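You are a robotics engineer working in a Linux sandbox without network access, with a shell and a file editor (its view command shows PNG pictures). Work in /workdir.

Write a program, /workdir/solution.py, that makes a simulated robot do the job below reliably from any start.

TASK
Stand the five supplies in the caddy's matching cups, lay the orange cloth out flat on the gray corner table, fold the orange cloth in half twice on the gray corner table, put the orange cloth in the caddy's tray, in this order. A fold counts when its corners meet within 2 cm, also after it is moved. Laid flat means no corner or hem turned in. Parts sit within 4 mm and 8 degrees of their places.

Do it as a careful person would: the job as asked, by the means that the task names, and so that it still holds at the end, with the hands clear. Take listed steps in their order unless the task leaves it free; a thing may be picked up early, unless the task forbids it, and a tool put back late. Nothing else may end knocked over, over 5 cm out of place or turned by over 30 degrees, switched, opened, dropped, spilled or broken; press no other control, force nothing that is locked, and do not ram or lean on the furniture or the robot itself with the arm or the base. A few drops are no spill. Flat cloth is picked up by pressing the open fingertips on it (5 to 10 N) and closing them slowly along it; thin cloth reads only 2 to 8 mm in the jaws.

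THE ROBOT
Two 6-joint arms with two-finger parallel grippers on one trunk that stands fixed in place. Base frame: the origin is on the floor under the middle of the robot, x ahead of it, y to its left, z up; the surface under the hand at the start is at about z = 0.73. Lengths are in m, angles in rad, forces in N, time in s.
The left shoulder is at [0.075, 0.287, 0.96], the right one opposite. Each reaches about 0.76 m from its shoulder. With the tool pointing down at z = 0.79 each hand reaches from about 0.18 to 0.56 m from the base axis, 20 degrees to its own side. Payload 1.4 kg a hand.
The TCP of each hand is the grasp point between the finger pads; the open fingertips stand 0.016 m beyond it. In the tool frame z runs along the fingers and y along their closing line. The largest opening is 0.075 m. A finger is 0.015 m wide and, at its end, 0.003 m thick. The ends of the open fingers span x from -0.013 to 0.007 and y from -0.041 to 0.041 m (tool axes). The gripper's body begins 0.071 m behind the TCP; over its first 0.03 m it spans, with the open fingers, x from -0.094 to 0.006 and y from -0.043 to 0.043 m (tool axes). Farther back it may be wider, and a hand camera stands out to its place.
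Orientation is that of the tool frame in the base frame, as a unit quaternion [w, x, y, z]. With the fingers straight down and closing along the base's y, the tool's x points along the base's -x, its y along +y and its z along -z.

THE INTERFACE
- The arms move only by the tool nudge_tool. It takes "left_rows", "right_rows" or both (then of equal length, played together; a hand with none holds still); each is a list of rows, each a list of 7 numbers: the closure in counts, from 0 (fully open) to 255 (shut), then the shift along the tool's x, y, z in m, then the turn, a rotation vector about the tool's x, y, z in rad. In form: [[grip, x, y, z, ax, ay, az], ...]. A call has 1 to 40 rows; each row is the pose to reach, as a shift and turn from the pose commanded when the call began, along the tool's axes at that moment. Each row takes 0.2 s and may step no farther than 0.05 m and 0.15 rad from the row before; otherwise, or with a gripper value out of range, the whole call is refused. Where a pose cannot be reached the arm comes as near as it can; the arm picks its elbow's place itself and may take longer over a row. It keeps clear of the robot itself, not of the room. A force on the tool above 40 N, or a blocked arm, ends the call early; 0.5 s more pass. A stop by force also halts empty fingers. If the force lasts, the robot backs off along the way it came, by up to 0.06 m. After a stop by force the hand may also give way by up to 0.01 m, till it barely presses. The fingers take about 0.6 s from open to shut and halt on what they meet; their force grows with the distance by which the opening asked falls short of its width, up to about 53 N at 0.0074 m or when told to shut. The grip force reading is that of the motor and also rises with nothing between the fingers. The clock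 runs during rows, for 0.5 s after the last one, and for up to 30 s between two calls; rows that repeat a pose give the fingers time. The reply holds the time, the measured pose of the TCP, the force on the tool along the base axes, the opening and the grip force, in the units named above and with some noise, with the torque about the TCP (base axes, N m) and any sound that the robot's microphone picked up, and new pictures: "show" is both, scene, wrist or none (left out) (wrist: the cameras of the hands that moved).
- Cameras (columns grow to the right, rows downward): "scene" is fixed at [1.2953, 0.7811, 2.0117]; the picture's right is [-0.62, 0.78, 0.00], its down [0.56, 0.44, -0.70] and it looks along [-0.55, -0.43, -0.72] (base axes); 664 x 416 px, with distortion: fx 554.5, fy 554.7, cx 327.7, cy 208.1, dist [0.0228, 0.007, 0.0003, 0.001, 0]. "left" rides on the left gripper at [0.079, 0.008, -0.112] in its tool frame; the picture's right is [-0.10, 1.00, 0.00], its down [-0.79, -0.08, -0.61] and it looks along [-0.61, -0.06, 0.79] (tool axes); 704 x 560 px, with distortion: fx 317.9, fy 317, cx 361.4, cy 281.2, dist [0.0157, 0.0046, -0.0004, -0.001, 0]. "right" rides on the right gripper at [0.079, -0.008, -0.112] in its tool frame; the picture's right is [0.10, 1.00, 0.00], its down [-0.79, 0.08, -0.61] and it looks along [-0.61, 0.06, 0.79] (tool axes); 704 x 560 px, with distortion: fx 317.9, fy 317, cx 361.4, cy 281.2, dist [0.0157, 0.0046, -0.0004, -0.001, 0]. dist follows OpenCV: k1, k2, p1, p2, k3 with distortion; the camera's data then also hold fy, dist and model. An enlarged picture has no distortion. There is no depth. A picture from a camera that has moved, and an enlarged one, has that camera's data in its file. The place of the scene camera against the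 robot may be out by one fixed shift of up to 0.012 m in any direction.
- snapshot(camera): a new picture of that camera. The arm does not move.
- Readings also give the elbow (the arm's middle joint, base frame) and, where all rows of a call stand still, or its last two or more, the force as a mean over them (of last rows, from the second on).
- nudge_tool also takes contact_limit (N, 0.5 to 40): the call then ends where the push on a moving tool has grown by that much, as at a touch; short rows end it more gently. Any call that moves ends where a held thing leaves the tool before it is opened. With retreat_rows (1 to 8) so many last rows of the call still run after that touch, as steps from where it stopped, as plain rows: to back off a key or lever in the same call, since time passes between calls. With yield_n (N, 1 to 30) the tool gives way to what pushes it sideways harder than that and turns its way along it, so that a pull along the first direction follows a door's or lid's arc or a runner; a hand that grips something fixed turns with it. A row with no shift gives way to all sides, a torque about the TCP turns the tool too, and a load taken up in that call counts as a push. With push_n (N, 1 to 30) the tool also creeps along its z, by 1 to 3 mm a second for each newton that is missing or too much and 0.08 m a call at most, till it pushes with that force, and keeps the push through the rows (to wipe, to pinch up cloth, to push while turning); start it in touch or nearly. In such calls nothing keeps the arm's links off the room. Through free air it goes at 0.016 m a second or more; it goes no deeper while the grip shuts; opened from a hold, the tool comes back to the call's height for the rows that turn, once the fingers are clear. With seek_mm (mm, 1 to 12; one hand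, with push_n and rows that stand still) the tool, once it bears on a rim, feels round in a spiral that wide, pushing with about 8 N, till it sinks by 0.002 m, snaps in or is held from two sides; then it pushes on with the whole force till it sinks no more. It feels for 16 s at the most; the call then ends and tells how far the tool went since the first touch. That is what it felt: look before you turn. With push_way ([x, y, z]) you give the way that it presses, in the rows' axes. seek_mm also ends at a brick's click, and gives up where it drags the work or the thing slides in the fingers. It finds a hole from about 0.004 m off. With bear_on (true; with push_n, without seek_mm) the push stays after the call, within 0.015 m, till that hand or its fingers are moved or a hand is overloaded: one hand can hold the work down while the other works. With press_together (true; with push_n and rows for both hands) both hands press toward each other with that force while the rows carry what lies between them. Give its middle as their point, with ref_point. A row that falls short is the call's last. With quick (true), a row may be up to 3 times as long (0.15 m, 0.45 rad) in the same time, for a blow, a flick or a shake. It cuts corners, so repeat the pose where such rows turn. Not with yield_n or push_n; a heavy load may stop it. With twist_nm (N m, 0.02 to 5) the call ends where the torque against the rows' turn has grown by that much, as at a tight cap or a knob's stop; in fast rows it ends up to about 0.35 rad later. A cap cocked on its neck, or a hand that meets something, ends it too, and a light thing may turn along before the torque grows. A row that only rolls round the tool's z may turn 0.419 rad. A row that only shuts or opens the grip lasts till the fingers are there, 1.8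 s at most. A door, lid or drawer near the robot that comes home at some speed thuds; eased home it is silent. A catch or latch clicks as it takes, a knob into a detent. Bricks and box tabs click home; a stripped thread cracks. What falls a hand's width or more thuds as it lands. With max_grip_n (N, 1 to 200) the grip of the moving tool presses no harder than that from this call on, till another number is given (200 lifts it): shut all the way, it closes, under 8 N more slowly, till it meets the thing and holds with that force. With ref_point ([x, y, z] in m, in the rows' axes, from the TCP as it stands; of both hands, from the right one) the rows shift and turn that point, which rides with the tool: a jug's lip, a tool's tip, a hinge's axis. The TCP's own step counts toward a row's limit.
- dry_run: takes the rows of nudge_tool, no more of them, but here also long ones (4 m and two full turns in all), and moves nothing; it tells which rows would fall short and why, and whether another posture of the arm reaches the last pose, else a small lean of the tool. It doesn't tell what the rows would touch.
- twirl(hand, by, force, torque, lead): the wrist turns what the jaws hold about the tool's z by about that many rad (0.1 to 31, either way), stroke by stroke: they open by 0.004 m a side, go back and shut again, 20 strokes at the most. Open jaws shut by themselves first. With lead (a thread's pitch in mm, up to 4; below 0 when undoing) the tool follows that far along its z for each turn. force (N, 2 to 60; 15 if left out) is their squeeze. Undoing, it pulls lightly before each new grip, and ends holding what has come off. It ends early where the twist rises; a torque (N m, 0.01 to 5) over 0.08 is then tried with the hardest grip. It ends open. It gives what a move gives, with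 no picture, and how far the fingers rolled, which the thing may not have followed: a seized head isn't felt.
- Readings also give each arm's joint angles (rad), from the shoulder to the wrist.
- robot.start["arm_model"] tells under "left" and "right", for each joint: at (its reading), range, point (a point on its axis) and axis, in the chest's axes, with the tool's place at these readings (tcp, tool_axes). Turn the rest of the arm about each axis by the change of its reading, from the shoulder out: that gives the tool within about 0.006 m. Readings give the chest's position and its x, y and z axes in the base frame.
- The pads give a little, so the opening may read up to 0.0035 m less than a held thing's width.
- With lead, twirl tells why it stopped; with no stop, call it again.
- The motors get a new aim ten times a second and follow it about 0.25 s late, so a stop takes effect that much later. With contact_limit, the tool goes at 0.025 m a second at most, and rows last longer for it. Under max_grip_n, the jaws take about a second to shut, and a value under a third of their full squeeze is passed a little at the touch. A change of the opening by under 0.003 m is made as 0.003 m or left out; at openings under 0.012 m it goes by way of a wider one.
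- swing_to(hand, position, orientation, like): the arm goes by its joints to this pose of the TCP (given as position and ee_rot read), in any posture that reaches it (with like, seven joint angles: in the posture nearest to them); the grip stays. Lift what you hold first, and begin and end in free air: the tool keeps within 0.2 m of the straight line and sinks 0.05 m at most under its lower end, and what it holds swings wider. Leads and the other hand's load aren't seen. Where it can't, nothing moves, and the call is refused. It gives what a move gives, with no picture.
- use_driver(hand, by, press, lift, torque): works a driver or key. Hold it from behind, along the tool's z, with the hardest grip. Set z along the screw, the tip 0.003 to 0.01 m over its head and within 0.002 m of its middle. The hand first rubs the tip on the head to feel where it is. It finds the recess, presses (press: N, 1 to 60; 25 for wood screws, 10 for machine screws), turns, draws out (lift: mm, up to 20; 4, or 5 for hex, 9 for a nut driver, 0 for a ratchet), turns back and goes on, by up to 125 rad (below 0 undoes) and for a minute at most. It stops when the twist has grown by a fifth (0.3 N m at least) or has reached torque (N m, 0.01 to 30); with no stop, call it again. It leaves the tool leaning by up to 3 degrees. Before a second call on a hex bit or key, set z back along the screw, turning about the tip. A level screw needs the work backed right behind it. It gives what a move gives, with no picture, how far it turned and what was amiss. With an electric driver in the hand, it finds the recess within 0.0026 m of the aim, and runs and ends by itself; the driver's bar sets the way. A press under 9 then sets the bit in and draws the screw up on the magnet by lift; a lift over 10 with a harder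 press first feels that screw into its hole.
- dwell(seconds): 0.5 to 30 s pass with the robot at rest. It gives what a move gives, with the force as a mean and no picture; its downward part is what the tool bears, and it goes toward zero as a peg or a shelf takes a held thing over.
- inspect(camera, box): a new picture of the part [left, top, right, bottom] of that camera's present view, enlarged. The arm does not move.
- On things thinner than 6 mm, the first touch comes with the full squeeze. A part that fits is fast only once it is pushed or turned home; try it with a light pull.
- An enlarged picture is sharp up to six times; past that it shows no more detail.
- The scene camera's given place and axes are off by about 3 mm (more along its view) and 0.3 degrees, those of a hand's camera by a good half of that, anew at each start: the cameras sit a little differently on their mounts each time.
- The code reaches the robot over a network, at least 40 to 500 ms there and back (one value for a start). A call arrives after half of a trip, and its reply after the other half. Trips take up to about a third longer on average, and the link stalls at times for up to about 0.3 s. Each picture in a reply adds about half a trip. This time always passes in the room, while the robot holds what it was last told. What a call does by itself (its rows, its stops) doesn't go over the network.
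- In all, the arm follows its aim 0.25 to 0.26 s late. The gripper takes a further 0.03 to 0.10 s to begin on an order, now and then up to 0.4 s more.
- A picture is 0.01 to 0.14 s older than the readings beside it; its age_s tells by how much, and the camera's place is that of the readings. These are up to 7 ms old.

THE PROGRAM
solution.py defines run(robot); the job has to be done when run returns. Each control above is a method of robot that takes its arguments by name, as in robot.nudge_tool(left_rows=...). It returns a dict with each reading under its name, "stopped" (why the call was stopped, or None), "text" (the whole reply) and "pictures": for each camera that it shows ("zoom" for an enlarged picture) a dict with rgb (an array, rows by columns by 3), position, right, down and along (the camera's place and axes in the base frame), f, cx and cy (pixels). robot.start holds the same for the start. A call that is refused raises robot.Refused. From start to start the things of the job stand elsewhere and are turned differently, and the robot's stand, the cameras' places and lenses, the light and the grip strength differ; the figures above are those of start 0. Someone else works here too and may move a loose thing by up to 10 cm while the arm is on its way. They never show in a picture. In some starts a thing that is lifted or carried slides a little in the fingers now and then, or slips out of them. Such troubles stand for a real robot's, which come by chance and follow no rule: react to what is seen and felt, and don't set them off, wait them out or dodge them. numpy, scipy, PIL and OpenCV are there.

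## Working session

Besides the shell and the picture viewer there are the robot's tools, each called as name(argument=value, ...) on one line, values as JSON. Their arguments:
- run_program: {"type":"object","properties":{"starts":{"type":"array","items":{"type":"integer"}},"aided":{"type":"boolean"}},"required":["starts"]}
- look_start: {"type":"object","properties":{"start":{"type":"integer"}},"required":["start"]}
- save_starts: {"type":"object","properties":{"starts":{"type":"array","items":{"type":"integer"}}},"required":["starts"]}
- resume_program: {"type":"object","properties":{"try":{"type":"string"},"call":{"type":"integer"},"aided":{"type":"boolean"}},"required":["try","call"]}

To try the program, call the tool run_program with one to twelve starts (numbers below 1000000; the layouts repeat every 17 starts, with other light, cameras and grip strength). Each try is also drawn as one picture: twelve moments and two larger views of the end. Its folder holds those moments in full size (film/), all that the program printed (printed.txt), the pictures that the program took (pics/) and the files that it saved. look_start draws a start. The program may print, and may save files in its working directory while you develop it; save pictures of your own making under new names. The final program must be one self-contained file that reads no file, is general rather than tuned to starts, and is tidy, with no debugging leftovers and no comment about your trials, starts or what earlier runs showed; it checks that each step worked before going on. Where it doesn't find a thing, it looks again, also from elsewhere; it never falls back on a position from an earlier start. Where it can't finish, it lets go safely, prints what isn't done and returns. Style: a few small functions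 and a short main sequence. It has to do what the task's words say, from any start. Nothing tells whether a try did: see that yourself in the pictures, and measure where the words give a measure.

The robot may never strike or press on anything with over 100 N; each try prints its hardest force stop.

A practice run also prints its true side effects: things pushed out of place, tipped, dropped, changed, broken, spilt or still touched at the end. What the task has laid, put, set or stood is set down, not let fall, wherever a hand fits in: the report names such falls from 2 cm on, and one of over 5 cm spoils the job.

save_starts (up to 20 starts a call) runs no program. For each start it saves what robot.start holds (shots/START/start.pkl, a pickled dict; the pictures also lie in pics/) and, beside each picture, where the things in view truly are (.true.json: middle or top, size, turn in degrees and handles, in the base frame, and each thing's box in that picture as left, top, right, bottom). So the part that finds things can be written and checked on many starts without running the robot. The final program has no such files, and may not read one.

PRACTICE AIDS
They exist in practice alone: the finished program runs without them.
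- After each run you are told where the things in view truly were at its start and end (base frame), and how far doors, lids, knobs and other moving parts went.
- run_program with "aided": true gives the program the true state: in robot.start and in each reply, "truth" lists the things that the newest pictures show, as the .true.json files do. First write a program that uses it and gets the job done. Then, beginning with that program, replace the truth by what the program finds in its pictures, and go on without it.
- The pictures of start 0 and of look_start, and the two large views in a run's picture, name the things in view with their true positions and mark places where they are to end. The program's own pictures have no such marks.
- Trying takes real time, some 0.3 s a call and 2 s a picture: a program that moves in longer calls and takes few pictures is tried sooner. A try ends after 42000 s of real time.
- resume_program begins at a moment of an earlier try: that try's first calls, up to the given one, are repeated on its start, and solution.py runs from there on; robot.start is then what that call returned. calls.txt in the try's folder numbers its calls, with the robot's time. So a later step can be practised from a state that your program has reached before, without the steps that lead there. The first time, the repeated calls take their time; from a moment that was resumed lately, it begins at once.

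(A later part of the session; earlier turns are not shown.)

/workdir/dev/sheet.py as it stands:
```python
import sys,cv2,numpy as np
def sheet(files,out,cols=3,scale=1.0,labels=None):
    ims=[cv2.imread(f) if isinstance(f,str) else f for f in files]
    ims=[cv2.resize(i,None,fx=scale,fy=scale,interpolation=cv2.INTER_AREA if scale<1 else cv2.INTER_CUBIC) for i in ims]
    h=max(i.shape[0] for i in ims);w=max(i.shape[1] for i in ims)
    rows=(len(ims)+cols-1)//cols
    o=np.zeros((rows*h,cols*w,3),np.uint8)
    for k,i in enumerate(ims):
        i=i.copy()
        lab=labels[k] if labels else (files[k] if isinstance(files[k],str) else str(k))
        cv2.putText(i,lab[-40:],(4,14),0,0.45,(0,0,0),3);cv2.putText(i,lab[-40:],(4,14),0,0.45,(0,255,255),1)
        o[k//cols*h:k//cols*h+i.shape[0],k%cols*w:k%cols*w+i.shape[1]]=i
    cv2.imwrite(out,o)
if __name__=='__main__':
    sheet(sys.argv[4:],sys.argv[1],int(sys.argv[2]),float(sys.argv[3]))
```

```bash
cd /workdir; for r in 90 108 126 144 162 180 198; do echo == $r; grep -vE "OK|took|laid|aim far.* h (5|4|2)[0-9] |  +[0-9.]+ " runs/035_start$r/log.txt | tail -n +3 | cut -c1-170 | sed 's/ ci \[.*\]\] /  /'; done
```

```text
== 90
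77 see [313,308] a90 [417,205] -11 [0] 
136 see [157,309] a44 [454,234] -0 [1] [[-2,3],[4,4]]
162 see [303,162] a45 [375,146] -2 [1] [[-1,-2],[-3,10]]
176 MOVE l fell short
184 see [309,162] a46 [544,289] -15 [1] [[-2,-2],[0,10]]
220  scoop 2.0 tip [-1,-10,12] moved [[-1,-51],[-7,6],[-8,6],[1,-51]] 
223 FAILED in clamp the cloth is out of reach
223 SET FREE [2.0,30.0]
244 see [306,163] a46 [544,270] -6 [1] [[-1,-2],[0,9]]
280  scoop 2.2 tip [-6,-10,7] moved [[5,-51],[-1,5],[-1,5],[7,-49]] 
300  traced tip [421,303,9] -3 A [[-14,20,16],[-26,26,-8]]
306  clamped [2.2,2.0] yaw -6 flap [24,21] span [3,-113,7] A [[-16,10,15],[-40,21,-32]] l10 l6
311   aim far [500,321] go [142,-1] h 100 T [[-68,-70,-70],[6,12,20]] ci [[-2,-5],[-6,-4],[2,-7],[3,-6],[2,-5],None,[4,-3],None] [2.2,2.0] 
328   aim far [510,316] go [-2,0] h 16 T [[3,24,7],[8,12,17]]  [22.1,2.0] 
328   opening h 16 B [[34,28],[35,30]] T [[3,24,7],[8,12,17]]
331   opened [[57,12,28],[45,32,17],[76,25,1],[78,27,3]]
337 fold2 =36/33 [[2,-11,4],[-22,8,17],[9,1,1],[11,3,3]] top 19
341 see [158,167] a25 [467,249] -9 [2] =36/33
382 MOVE l fell short
382  scoop 2.8 tip [-8,-7,9] moved [[13,-52],[15,-55],[15,-56],[17,-57]] 
398  in =29/29 [[6,-18,14],[-13,-3,17],[4,10,5],[4,11,7]] top 36
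405 tray =30/29 [[5,-18,14],[-12,-3,16],[3,11,5],[3,11,7]] top 28
405  K [-82,94,10]
== 108
74 see [311,307] a89 [413,268] -9 [0] 
129 see [166,318] a48 [459,280] -1 [1] [[2,20],[-28,22]]
155 see [320,168] a48 [385,189] -5 [1] [[-20,4],[-24,-26]]
175 see [319,168] a48 [534,291] -7 [1] [[-20,4],[-25,-25]]
210  scoop 2.4 tip [1,-10,11] moved [[5,-47],[-9,3],[-10,6],[-5,-48]] 
227  traced tip [420,318,14] 1 A [[-31,21,-11],[-50,-7,-12]]
231 FAILED in shut the fingers missed the cloth
231 SET FREE [2.4,0.0]
250 see [315,166] a47 [530,271] 1 [1] [[-19,0],[-19,-27]]
286  scoop 2.4 tip [3,-10,13] moved [[2,-45],[-9,1],[-10,3],[-5,-42]] l10 l6
304  traced tip [409,275,11] -2 A [[-18,29,15],[-26,12,27]]
308  clamped [2.4,2.4] yaw 5 flap [27,21] span [9,-111,10] A [[-3,25,14],[-20,5,24]] 
314   aim far [506,318] go [142,-3] h 100 T [[4,27,10],[4,7,30]]  [2.4,2.4] 
329   aim far [509,319] go [1,-4] h 18 T [[9,23,9],[8,4,29]]  [22.4,2.4] 
331   opening h 16 B [[23,13],[40,12]] T [[7,24,9],[9,5,29]]
334   opened [[35,23,2],[47,6,1],[22,15,1],[40,15,1]]
339 fold2 =26/26 [[-1,8,2],[11,-9,1],[-14,0,1],[4,0,1]] top 26
343 see [156,180] a25 [438,240] 0 [2] =26/26
380  scoop 3.4 tip [-3,-10,9] moved [[9,-62],[9,-62],[10,-62],[10,-62]] r4 r6
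394  in =42/42 [[2,3,7],[7,-20,5],[-15,16,5],[5,1,5]] top 42
401 tray =43/43 [[2,3,7],[7,-21,5],[-15,16,5],[5,1,5]] top 31
401  K [-84,68,6]
== 126
158 see [157,307] a44 [456,231] -0 [1] [[-1,3],[4,5]]
188 see [306,159] a45 [370,144] -2 [1] [[-3,-1],[-4,5]]
205 MOVE l fell short
215 see [309,161] a45 [535,293] -21 [1] [[-3,0],[-2,6]]
257 MOVE l fell short
257  scoop 2.3 tip [0,-10,6] moved [[-3,-53],[-8,7],[-9,8],[-2,-51]] 
261 FAILED in clamp the cloth is out of reach
261 SET FREE [2.3,29.9]
269 MOVE lr fell short
279 see [310,161] a45 [529,269] -10 [1] [[-3,-1],[-3,6]]
315  scoop 2.6 tip [0,-7,13] moved [[-5,-60],[-13,7],[-13,7],[-4,-58]] 
342  traced tip [396,301,10] -2 A [[-12,22,14],[-15,32,2]]
348  clamped [2.6,2.3] yaw -0 flap [25,20] span [8,-109,12] A [[-7,15,10],[-6,27,7]] l10 l6
354   aim far [512,293] go [151,-26] h 101 T [[4,30,7],[6,18,9]]  [2.6,2.3] 
377   aim far [511,293] go [5,-4] h 17 T [[1,28,5],[6,16,8]]  [21.5,2.3] 
379   opening h 15 B [[35,16],[37,17]] T [[-7,23,7],[6,17,8]]
383   opened [[46,7,6],[39,20,16],[49,17,1],[53,17,2]]
390 fold2 =20/14 [[-1,-8,6],[-8,5,16],[2,2,1],[6,2,2]] top 25
396 see [151,168] a23 [445,221] -6 [2] =20/14
428 see [154,165] a23 [450,291] -3 [2] =17/14
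466  scoop 4.9 tip [-4,-3,9] moved [[17,-65],[16,-61],[15,-62],[17,-68]] r16 r8
488  in =32/31 [[6,-14,10],[4,-10,16],[-9,14,5],[-1,9,7]] top 51
496 tray =29/29 [[5,-13,8],[4,-9,12],[-9,13,5],[-1,8,6]] top 35
496  K [-52,91,8]
== 144
130 see [157,309] a45 [457,227] -1 [1] [[-1,5],[4,6]]
155 see [307,164] a45 [376,130] -6 [1] [[-4,-2],[-6,7]]
168 MOVE l fell short
176 see [310,161] a45 [547,291] -13 [1] [[-4,-1],[-5,7]]
211  scoop 1.9 tip [0,-7,12] moved [[-1,-48],[-6,4],[-6,5],[-1,-45]] 
229  traced tip [422,338,9] -1 A [[7,23,-5],[-18,26,-8]]
233 FAILED in shut the fingers missed the cloth
233 SET FREE [1.9,0.4]
252 see [308,162] a46 [547,271] -4 [1] [[-4,-2],[-4,8]]
286  scoop 2.7 tip [0,-4,15] moved [[2,-45],[-2,4],[-3,4],[3,-45]] l15 l11
303  traced tip [417,300,11] -2 A [[-8,21,14],[-9,36,5]]
309  clamped [2.7,2.7] yaw 0 flap [28,20] span [9,-107,12] A [[-5,17,12],[-7,29,9]] l6
314   aim far [506,318] go [143,-3] h 99 T [[11,20,16],[6,32,17]]  [2.7,2.7] 
330   aim far [505,319] go [-3,-1] h 16 T [[12,16,15],[8,28,17]]  [22.0,2.7] 
332   opening h 15 B [[41,21],[44,22]] T [[13,17,16],[8,28,18]]
334   opened [[44,16,4],[42,28,3],[42,20,1],[46,22,2]]
340 fold2 =12/12 [[0,-6,4],[-2,7,3],[-2,-2,1],[2,1,2]] top 25
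344 see [149,170] a23 [435,240] 1 [2] =12/12
383  scoop 6.8 tip [-6,-8,7] moved [[4,-61],[7,-61],[6,-62],[6,-63]] 
398  in =28/27 [[2,-14,8],[7,-10,8],[-6,13,5],[-3,12,6]] top 46
405 tray =28/28 [[2,-15,7],[6,-9,8],[-5,13,5],[-2,11,6]] top 31
405  K [-75,78,6]
427 see [158,198] a26 [327,-223] 0 [] =28/28
427 FAILED in put_in_tray the cloth does not lie in the tray
427 SET FREE [0.0,0.0]
== 162
143 see [153,309] a42 [454,232] -0 [1] [[0,4],[5,6]]
171 see [306,166] a46 [379,140] -5 [1] [[-4,-1],[-5,6]]
194 see [307,162] a45 [534,292] -13 [1] [[-4,0],[-4,7]]
230  scoop 2.5 tip [-3,-11,7] moved [[0,-49],[-6,8],[-7,9],[-1,-49]] 
255  traced tip [404,311,11] -2 A [[-9,20,18],[-12,31,12]]
261  clamped [2.5,2.3] yaw -5 flap [27,22] span [8,-91,9] A [[-6,13,14],[-11,23,13]] l19 l16
266   aim far [500,322] go [137,-1] h 100 T [[7,14,14],[2,22,19]] ci [[0,3],[-6,3],[1,-3],[-2,0],[0,3],[0,2],[-1,1],None] [2.5,2.3] 
286   aim far [528,329] go [3,-1] h 18 T [[8,13,12],[6,21,19]]  [21.9,2.3] 
287   opening h 16 B [[39,17],[42,18]] T [[8,13,13],[6,20,20]]
290   opened [[32,11,4],[32,22,4],[39,17,1],[42,18,3]]
297 MOVE lr fell short
297 fold2 =12/12 [[-4,-6,4],[-4,5,4],[3,0,1],[6,1,3]] top 25
301 see [151,171] a24 [448,259] -4 [2] =12/12
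342  scoop 3.2 tip [-6,-4,6] moved [[12,-56],[13,-54],[13,-53],[13,-55]] r4 r4
360  in =27/26 [[5,-14,8],[1,-6,9],[-5,11,5],[0,9,6]] top 40
367 tray =27/26 [[5,-14,8],[1,-5,9],[-5,11,5],[0,9,6]] top 26
367  K [-81,84,7]
== 180
142 see [157,309] a41 [459,228] -0 [1] [[-3,5],[4,5]]
170 see [307,164] a46 [384,139] -8 [1] [[-5,-2],[-5,5]]
185 MOVE l fell short
194 see [311,160] a44 [536,289] -14 [1] [[-5,-1],[-4,5]]
232  scoop 2.4 tip [1,-10,12] moved [[-1,-47],[-5,4],[-5,5],[0,-45]] 
254  traced tip [410,322,12] -2 A [[-12,19,11],[-26,21,-10]]
260  clamped [2.4,1.4] yaw -4 flap [28,23] span [7,-106,8] A [[0,3,7],[-33,15,-31]] l15 l16
266   aim far [524,291] go [160,-31] h 98 T [[-76,-58,-62],[6,5,6]]  [2.4,1.4] 
284   aim far [518,295] go [-4,3] h 16 T [[7,4,6],[-3,13,14]]  [22.1,1.4] 
286   opening h 12 B [[35,22],[38,25]] T [[7,3,5],[-2,10,15]]
289   opened [[24,6,7],[2,13,26],[35,22,1],[38,25,2]]
296 fold2 =23/23 [[-6,-11,7],[-5,-1,13],[5,5,1],[8,8,3]] top 23
300 see [152,170] a25 [443,217] 2 [2] =23/23
344  scoop 2.9 tip [-7,-6,11] moved [[3,-63],[2,-60],[2,-60],[2,-61]] 
361  in =37/37 [[-3,-20,9],[0,-10,14],[-1,17,5],[3,14,6]] top 42
369 tray =37/37 [[-2,-20,9],[1,-10,14],[-1,17,5],[3,14,6]] top 29
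369  K [-73,69,8]
== 198
133 see [156,318] a43 [458,225] -2 [1] [[-2,3],[5,5]]
160 see [310,165] a46 [382,127] -6 [1] [[-3,-3],[-4,5]]
182 see [318,166] a47 [546,293] -14 [1] [[-4,-2],[-4,6]]
216  scoop 2.0 tip [-6,-9,8] moved [[-1,-49],[-6,5],[-7,4],[0,-48]] 
236  traced tip [415,336,10] -3 A [[-11,20,14],[-23,28,-9]]
241  clamped [2.0,1.8] yaw -5 flap [26,19] span [8,-112,9] A [[-11,13,14],[-31,24,-29]] l19 l16
246   aim far [514,309] go [152,-11] h 101 T [[-76,-67,-63],[5,16,19]]  [2.0,1.8] 
261   aim far [509,309] go [-2,0] h 16 T [[0,24,15],[9,13,18]]  [21.8,1.8] 
261   opening h 16 B [[32,20],[35,23]] T [[0,24,15],[9,13,18]]
264   opened [[34,14,4],[-26,14,35],[31,21,1],[34,24,3]]
270 MOVE lr fell short
270 fold2 =21/21 [[5,-8,4],[-11,6,6],[2,-1,1],[5,2,3]] top 26
273 see [155,172] a24 [436,233] 3 [2] =21/21
310  scoop 3.2 tip [-3,-4,10] moved [[9,-57],[10,-58],[11,-58],[10,-58]] 
325  in =27/27 [[4,-16,8],[-5,-4,10],[0,11,5],[2,8,6]] top 39
332 tray =27/27 [[4,-16,8],[-5,-4,10],[0,11,5],[2,8,6]] top 25
332  K [-87,72,7]
```

```bash
cd /workdir; ls runs/035_start36 runs/035_start162 | tr '\n' ' '; f=""; for r in 36 162 144 198; do for n in fold2 ; do f="$f $(ls runs/035_start$r/z*_$n.jpg|tail -1)"; done; f="$f $(ls runs/035_start$r/z*_scoop.jpg|tail -1) "; cp runs/035_start$r/z*_\ in.jpg /tmp/in$r.jpg; f="$f /tmp/in$r.jpg $(ls runs/035_start$r/z*_tray.jpg|tail -1)"; done; python dev/sheet.py dev/s1.png 4 0.62 $f
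```

```text
runs/035_start162: calls.txt dry.txt film film.png log.txt pics printed.txt solution.py trace.txt views.pkl z01_scoop0.jpg z02_scoop.jpg z03_traced.jpg z04_clamped.jpg z05_down.jpg z06_opening.jpg z07_opened.jpg z08_fold2.jpg z09_scoop0.jpg z10_scoop.jpg z11_ in.jpg z12_tray.jpg  runs/035_start36: calls.txt dry.txt film film.png log.txt pics printed.txt solution.py trace.txt views.pkl z01_scoop0.jpg z02_scoop.jpg z03_traced.jpg z04_clamped.jpg z05_down.jpg z06_opening.jpg z07_opened.jpg z08_fold2.jpg z09_scoop0.jpg z10_scoop.jpg z11_ in.jpg z12_tray.jpg 
```

View /workdir/dev/s1.png

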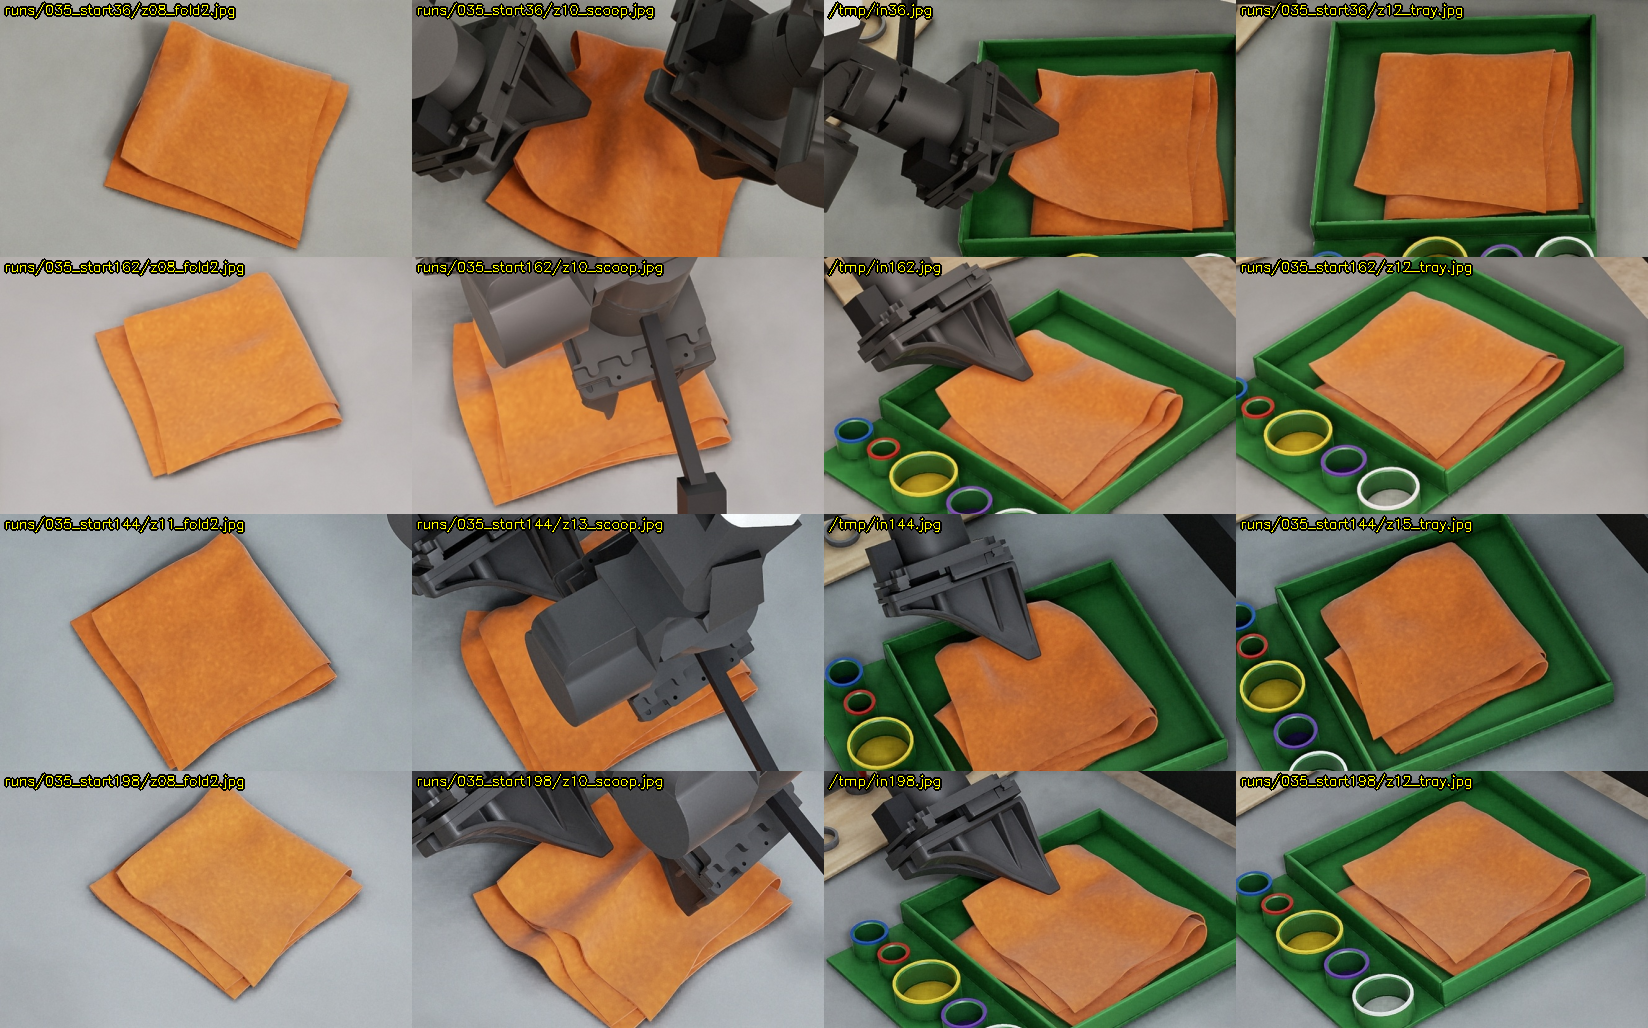

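```bash
cd /workdir; python dev/hv.py 5 0.46 035_start90:l:285:306 035_start198:l:221:241 035_start144:l:216:233 035_start36:l:217:235
```

```text
(no output)
```

View /workdir/dev/s1.png

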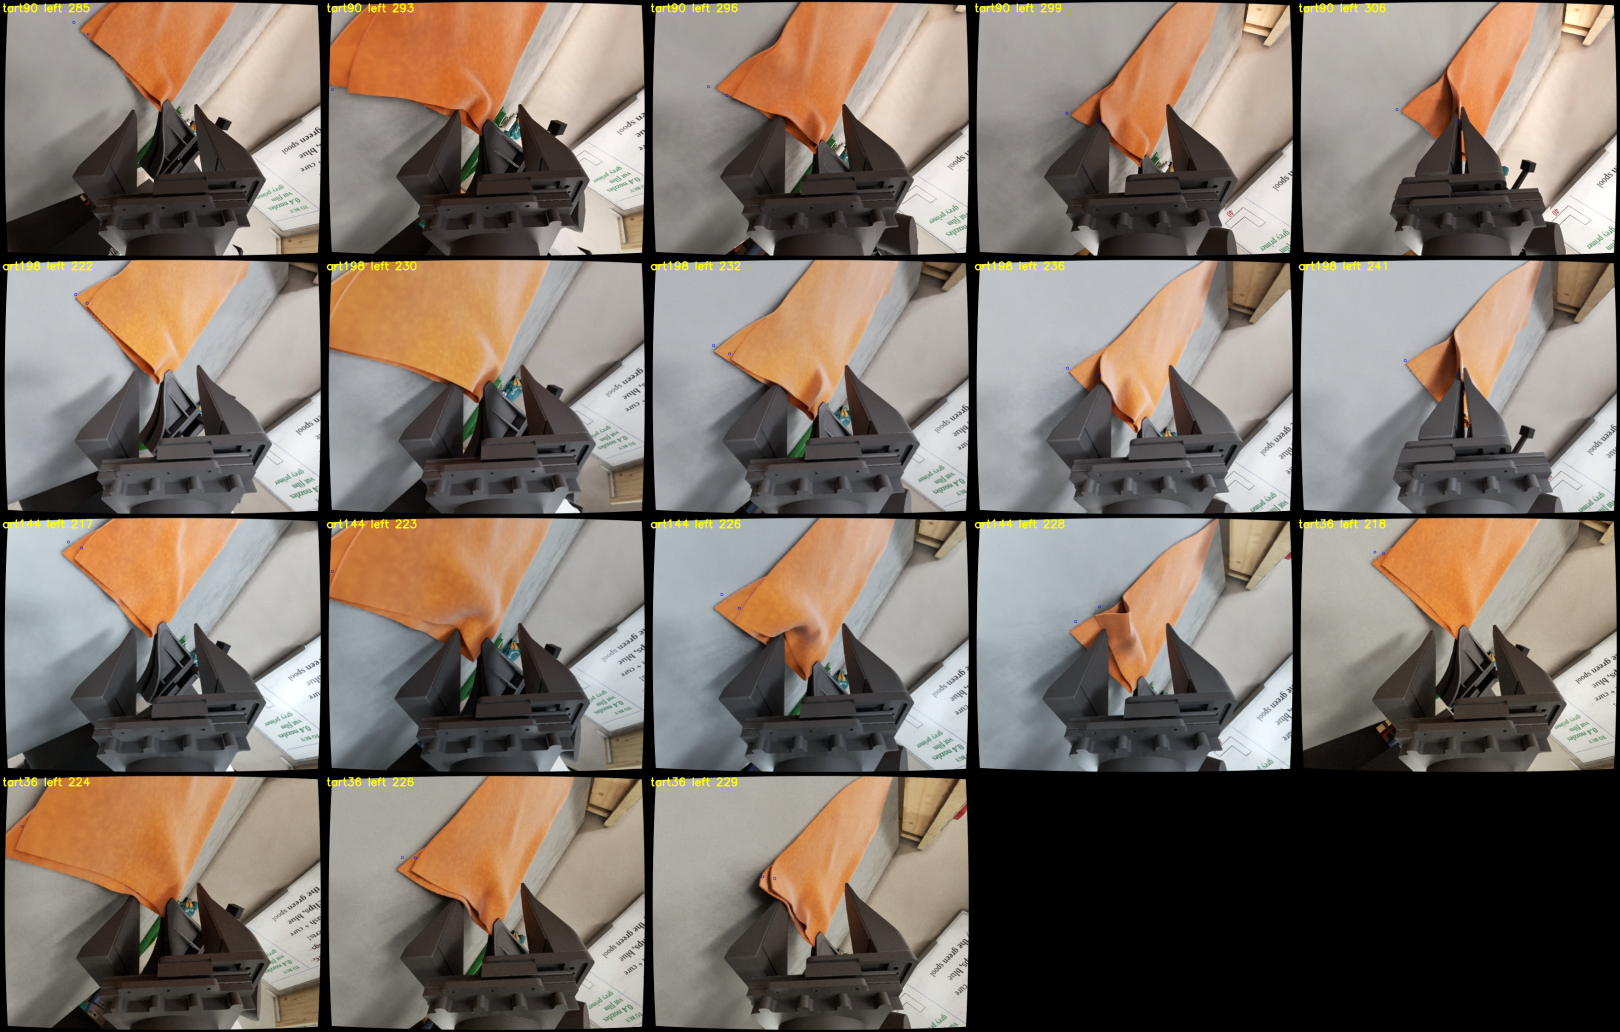

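```bash
cd /workdir; for r in 36 144 0 162; do echo == $r; grep -E "push_n': 4" runs/035_start$r/trace.txt | sed -E "s/'push_way': [^]]*\], //; s/q\[[^]]*\]//" | cut -c1-150; done; echo; for r in 18 126 162; do grep -E "push_n': 5" -A1 runs/035_start$r/trace.txt | sed -E "s/'push_way': [^]]*\], //" | cut -c1-330 | tail -4; done
```

```text
== 36
101 200.3 {'push_n': 4, 'left_rows': 4} | l [0.44  0.338 0.752]  w0.0299 F[-3.2, -0.6, 5.8] 
102 203.0 {'push_n': 4, 'left_rows': 10} | l [0.445 0.292 0.751]  w0.0299 F[-1.7, 2.4, 7.2] 
166 296.5 {'push_n': 4, 'left_rows': 4} | l [0.453 0.301 0.753]  w0.0299 F[-2.3, 0.1, 5.4] 
167 299.4 {'push_n': 4, 'left_rows': 12} | l [0.461 0.24  0.752]  w0.0299 F[2.7, 2.9, 7.4] 
== 144
99 199.8 {'push_n': 4, 'left_rows': 4} | l [0.449 0.351 0.751]  w0.03 F[-3.4, -0.4, 5.2] 
100 202.2 {'push_n': 4, 'left_rows': 9} | l [0.448 0.308 0.751]  w0.03 F[2.6, 4.4, 7.1] 
145 274.5 {'push_n': 4, 'left_rows': 4} | l [0.435 0.323 0.751]  w0.03 F[-2.8, 0.0, 5.0] 
146 276.9 {'push_n': 4, 'left_rows': 9} | l [0.441 0.28  0.751]  w0.03 F[3.7, 3.0, 7.7] 
210 371.1 {'push_n': 4, 'left_rows': 4} | l [0.432 0.29  0.752]  w0.03 F[-2.5, -0.2, 5.2] 
211 374.1 {'push_n': 4, 'left_rows': 12} | l [0.444 0.226 0.752]  w0.03 F[-0.8, 2.8, 6.6] 
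== 0
95 199.2 {'push_n': 4, 'left_rows': 4} | l [0.439 0.363 0.752]  w0.03 F[-2.1, 1.3, 5.5] 
96 201.8 {'push_n': 4, 'left_rows': 10} | l [0.434 0.313 0.751]  w0.0298 F[3.6, 3.2, 7.7] 
125 256.1 {'push_n': 4, 'left_rows': 4} | l [0.42  0.323 0.751]  w0.03 F[-1.4, 0.2, 5.1] 
126 258.7 {'push_n': 4, 'left_rows': 10} | l [0.42  0.274 0.751]  w0.03 F[2.9, 3.1, 7.7] 
192 360.0 {'push_n': 4, 'left_rows': 4} | l [0.472 0.285 0.753]  w0.03 F[0.2, 0.9, 6.0] 
193 363.0 {'push_n': 4, 'left_rows': 12} | l [0.472 0.225 0.753]  w0.03 F[2.6, 2.9, 7.8] 
== 162
96 218.3 {'push_n': 4, 'left_rows': 4} | l [0.434 0.352 0.75 ]  w0.0299 F[-1.9, -0.1, 5.9] 
97 221.1 {'push_n': 4, 'left_rows': 10} | l [0.434 0.307 0.751]  w0.0299 F[2.9, 3.9, 8.5] 
162 329.5 {'push_n': 4, 'left_rows': 4} | l [0.45  0.307 0.752]  w0.0299 F[-3.2, -0.6, 5.0] 
163 332.5 {'push_n': 4, 'left_rows': 11} | l [0.458 0.248 0.752]  w0.0299 F[3.0, 2.9, 6.0] 

--
79 176.2 {'push_n': 5, 'left_rows': 4} | l [0.392 0.172 0.748] q[0.34 0.83 1.63 0.75 1.54 0.29] w0.0748 F[-0.8, -0.6, 6.5] 
80 181.1 {'push_n': 5, 'left_rows': 21} | l [0.564 0.326 0.751] q[-0.03  1.28  0.71  1.05  1.52 -0.22] w0.0748 F[-4.9, -0.9, 7.4] 
81 183.0 {'left_rows': 6} | l [0.567 0.33  0.821] q[-0.04  1.04  0.9   0.98  1.5  -0.22] w0.0751 F[3.0, -1.2, -0.7] 
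--
193 413.3 {'push_n': 5, 'left_rows': 4} | l [0.443 0.249 0.753] q[0.13 0.86 1.56 0.71 1.59 0.1 ] w0.0748 F[-2.1, -0.3, 6.1] 
194 415.8 {'push_n': 5, 'left_rows': 8} | l [0.446 0.311 0.753] q[-0.01  0.86  1.56  0.71  1.59 -0.04] w0.0748 F[-0.3, -2.0, 7.3] 
195 417.9 {'left_rows': 6} | l [0.439 0.314 0.827] q[-0.02  0.73  1.47  0.97  1.59 -0.05] w0.0751 F[-0.7, -0.6, -1.7] 
--
79 178.4 {'push_n': 5, 'left_rows': 4} | l [0.406 0.173 0.749] q[0.32 0.84 1.61 0.72 1.55 0.18] w0.0743 F[0.3, -1.1, 6.0] 
80 183.2 {'push_n': 5, 'left_rows': 20} | l [0.567 0.321 0.749] q[-0.04  1.39  0.49  1.18  1.52 -0.21] w0.0745 F[-5.8, -1.4, 5.6] 
81 185.1 {'left_rows': 6} | l [0.567 0.323 0.819] q[-0.04  1.11  0.77  1.08  1.52 -0.22] w0.0745 F[1.8, -0.7, -0.5] 
```

```bash
cd /workdir; python dev/hv.py 4 0.55 035_start54:lr:80:137 035_start108:lr:76:131; for r in 54 108 36; do awk '$2>85 && $2<122' runs/035_start$r/trace.txt | sed -E "s/q\[[^]]*\]//g" | cut -c1-190 | tail -26 | grep -E "max_grip|left_rows.*right_rows|right_rows.*left_rows"; echo; done
```

```text
45 93.4 {'max_grip_n': 25, 'right_rows': 1} | r [0.378 0.103 0.754]  w0.0022 F[0.6, 1.0, 10.7] 
47 96.3 {'max_grip_n': 200, 'right_rows': 2} | r [0.378 0.104 0.755]  w0.0019 F[-0.1, 0.2, 3.8] 
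53 105.6 {'max_grip_n': 25, 'left_rows': 1} | l [0.422 0.353 0.75 ]  w0.0025 F[-0.6, -0.9, 11.4] 
55 108.5 {'max_grip_n': 200, 'left_rows': 2} | l [0.423 0.352 0.751]  w0.0022 F[-2.4, -0.2, 6.1] 
56 112.8 {'right_rows': 18, 'left_rows': 18} | l [0.547 0.352 0.909]  w0.0022 F[-3.6, -0.6, 0.0] | r [0.549 0.105 0.916]  w0.0019 F[3.4, 4.2, 1.2] 
57 117.0 {'right_rows': 18, 'left_rows': 18} | l [0.387 0.347 0.755]  w0.0022 F[0.9, -1.3, 2.4] | r [0.383 0.1   0.753]  w0.0019 F[-0.4, -1.0, 2.9] 
58 117.7 {'right_rows': 1, 'left_rows': 1} | l [0.376 0.349 0.748]  w0.0022 F[1.1, -2.0, 2.0] | r [0.376 0.102 0.75 ]  w0.0019 F[0.8, 1.4, 2.1] 
59 119.0 {'right_rows': 3, 'left_rows': 3} | l [0.379 0.35  0.752]  w0.0242 F[-2.0, 0.5, -3.0] | r [0.383 0.102 0.759]  w0.0236 F[-1.0, -0.4, 1.1] 
60 120.8 {'right_rows': 6, 'left_rows': 6} | l [0.36  0.349 0.761]  w0.0242 F[0.5, -0.5, -0.9] | r [0.36  0.098 0.759]  w0.0236 F[3.3, 2.5, -1.6] 

42 88.4 {'max_grip_n': 25, 'right_rows': 1} | r [0.389 0.131 0.748]  w0.0024 F[2.3, 2.5, 10.9] 
44 90.7 {'max_grip_n': 200, 'right_rows': 2} | r [0.39  0.133 0.75 ]  w0.002 F[-3.8, -3.8, 2.9] 
50 99.9 {'max_grip_n': 25, 'left_rows': 1} | l [0.423 0.395 0.748]  w0.0024 F[-1.3, -1.0, 10.2] 
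52 102.2 {'max_grip_n': 200, 'left_rows': 2} | l [0.424 0.395 0.749]  w0.002 F[-1.8, -0.2, 4.9] 
53 106.7 {'right_rows': 18, 'left_rows': 18} | l [0.548 0.407 0.914]  w0.002 F[-3.5, 0.5, 0.9] | r [0.546 0.146 0.912]  w0.002 F[0.8, 0.4, 1.5] 
54 110.9 {'right_rows': 18, 'left_rows': 18} | l [0.389 0.404 0.754]  w0.002 F[2.1, -0.8, 2.1] | r [0.388 0.142 0.755]  w0.002 F[0.9, 1.8, 1.1] 
55 111.7 {'right_rows': 1, 'left_rows': 1} | l [0.375 0.405 0.747]  w0.002 F[1.5, -1.6, 2.0] | r [0.374 0.141 0.747]  w0.002 F[0.7, -2.6, 2.1] 
56 112.9 {'right_rows': 3, 'left_rows': 3} | l [0.377 0.405 0.752]  w0.0245 F[-1.6, -0.8, -2.5] | r [0.379 0.141 0.753]  w0.0241 F[0.8, 2.6, -0.8] 
57 114.6 {'right_rows': 6, 'left_rows': 6} | l [0.358 0.404 0.761]  w0.0245 F[1.5, -0.5, -4.5] | r [0.358 0.138 0.753]  w0.0245 F[1.5, 0.0, -1.3] 
58 116.2 {'left_rows': 4, 'right_rows': 4} | l [0.356 0.405 0.872]  w0.0245 F[-3.5, -0.1, -3.2] | r [0.351 0.137 0.858]  w0.0245 F[-1.2, -2.5, -0.9] 
59 120.4 {'left_rows': 18, 'right_rows': 18} | l [0.28  0.419 1.023]  w0.0245 F[-1.8, -0.5, -1.2] | r [ 0.278 -0.421  1.02 ]  w0.0245 F[-3.2, 2.4, -2.5] 

47 90.1 {'max_grip_n': 25, 'right_rows': 1} | r [0.385 0.082 0.749]  w0.0026 F[0.7, -0.3, 7.1] 
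49 92.5 {'max_grip_n': 200, 'right_rows': 2} | r [0.386 0.084 0.751]  w0.0023 F[2.5, 2.1, 0.6] 
55 101.5 {'max_grip_n': 25, 'left_rows': 1} | l [0.428 0.354 0.751]  w0.0023 F[0.4, -1.4, 10.8] 
57 103.9 {'max_grip_n': 200, 'left_rows': 2} | l [0.428 0.354 0.752]  w0.0021 F[-2.6, -1.8, 5.9] 
58 108.1 {'right_rows': 18, 'left_rows': 18} | l [0.549 0.361 0.91 ]  w0.0021 F[-3.1, 0.6, 0.1] | r [0.551 0.095 0.931]  w0.0021 F[0.7, -0.7, 0.9] 
59 112.5 {'right_rows': 19, 'left_rows': 19} | l [0.387 0.362 0.754]  w0.0021 F[1.3, -0.1, 1.5] | r [0.386 0.086 0.755]  w0.0021 F[-0.1, -0.1, 1.6] 
60 113.3 {'right_rows': 1, 'left_rows': 1} | l [0.376 0.361 0.749]  w0.0021 F[-1.0, -1.3, -4.4] | r [0.375 0.09  0.749]  w0.0021 F[0.8, 0.5, 2.0] 
61 114.5 {'right_rows': 3, 'left_rows': 3} | l [0.381 0.362 0.756]  w0.0234 F[-0.9, 0.2, -2.1] | r [0.378 0.089 0.753]  w0.0242 F[-0.5, -0.1, -0.4] 
62 116.3 {'right_rows': 5, 'left_rows': 5} | l [0.356 0.36  0.758]  w0.0234 F[-0.4, 0.2, -5.5] | r [0.359 0.087 0.756]  w0.0242 F[1.4, 2.0, -2.5] 
63 117.8 {'left_rows': 4, 'right_rows': 4} | l [0.353 0.358 0.868]  w0.0234 F[-0.7, 0.2, -1.7] | r [0.351 0.085 0.864]  w0.0242 F[-2.6, -3.2, -1.3] 
```

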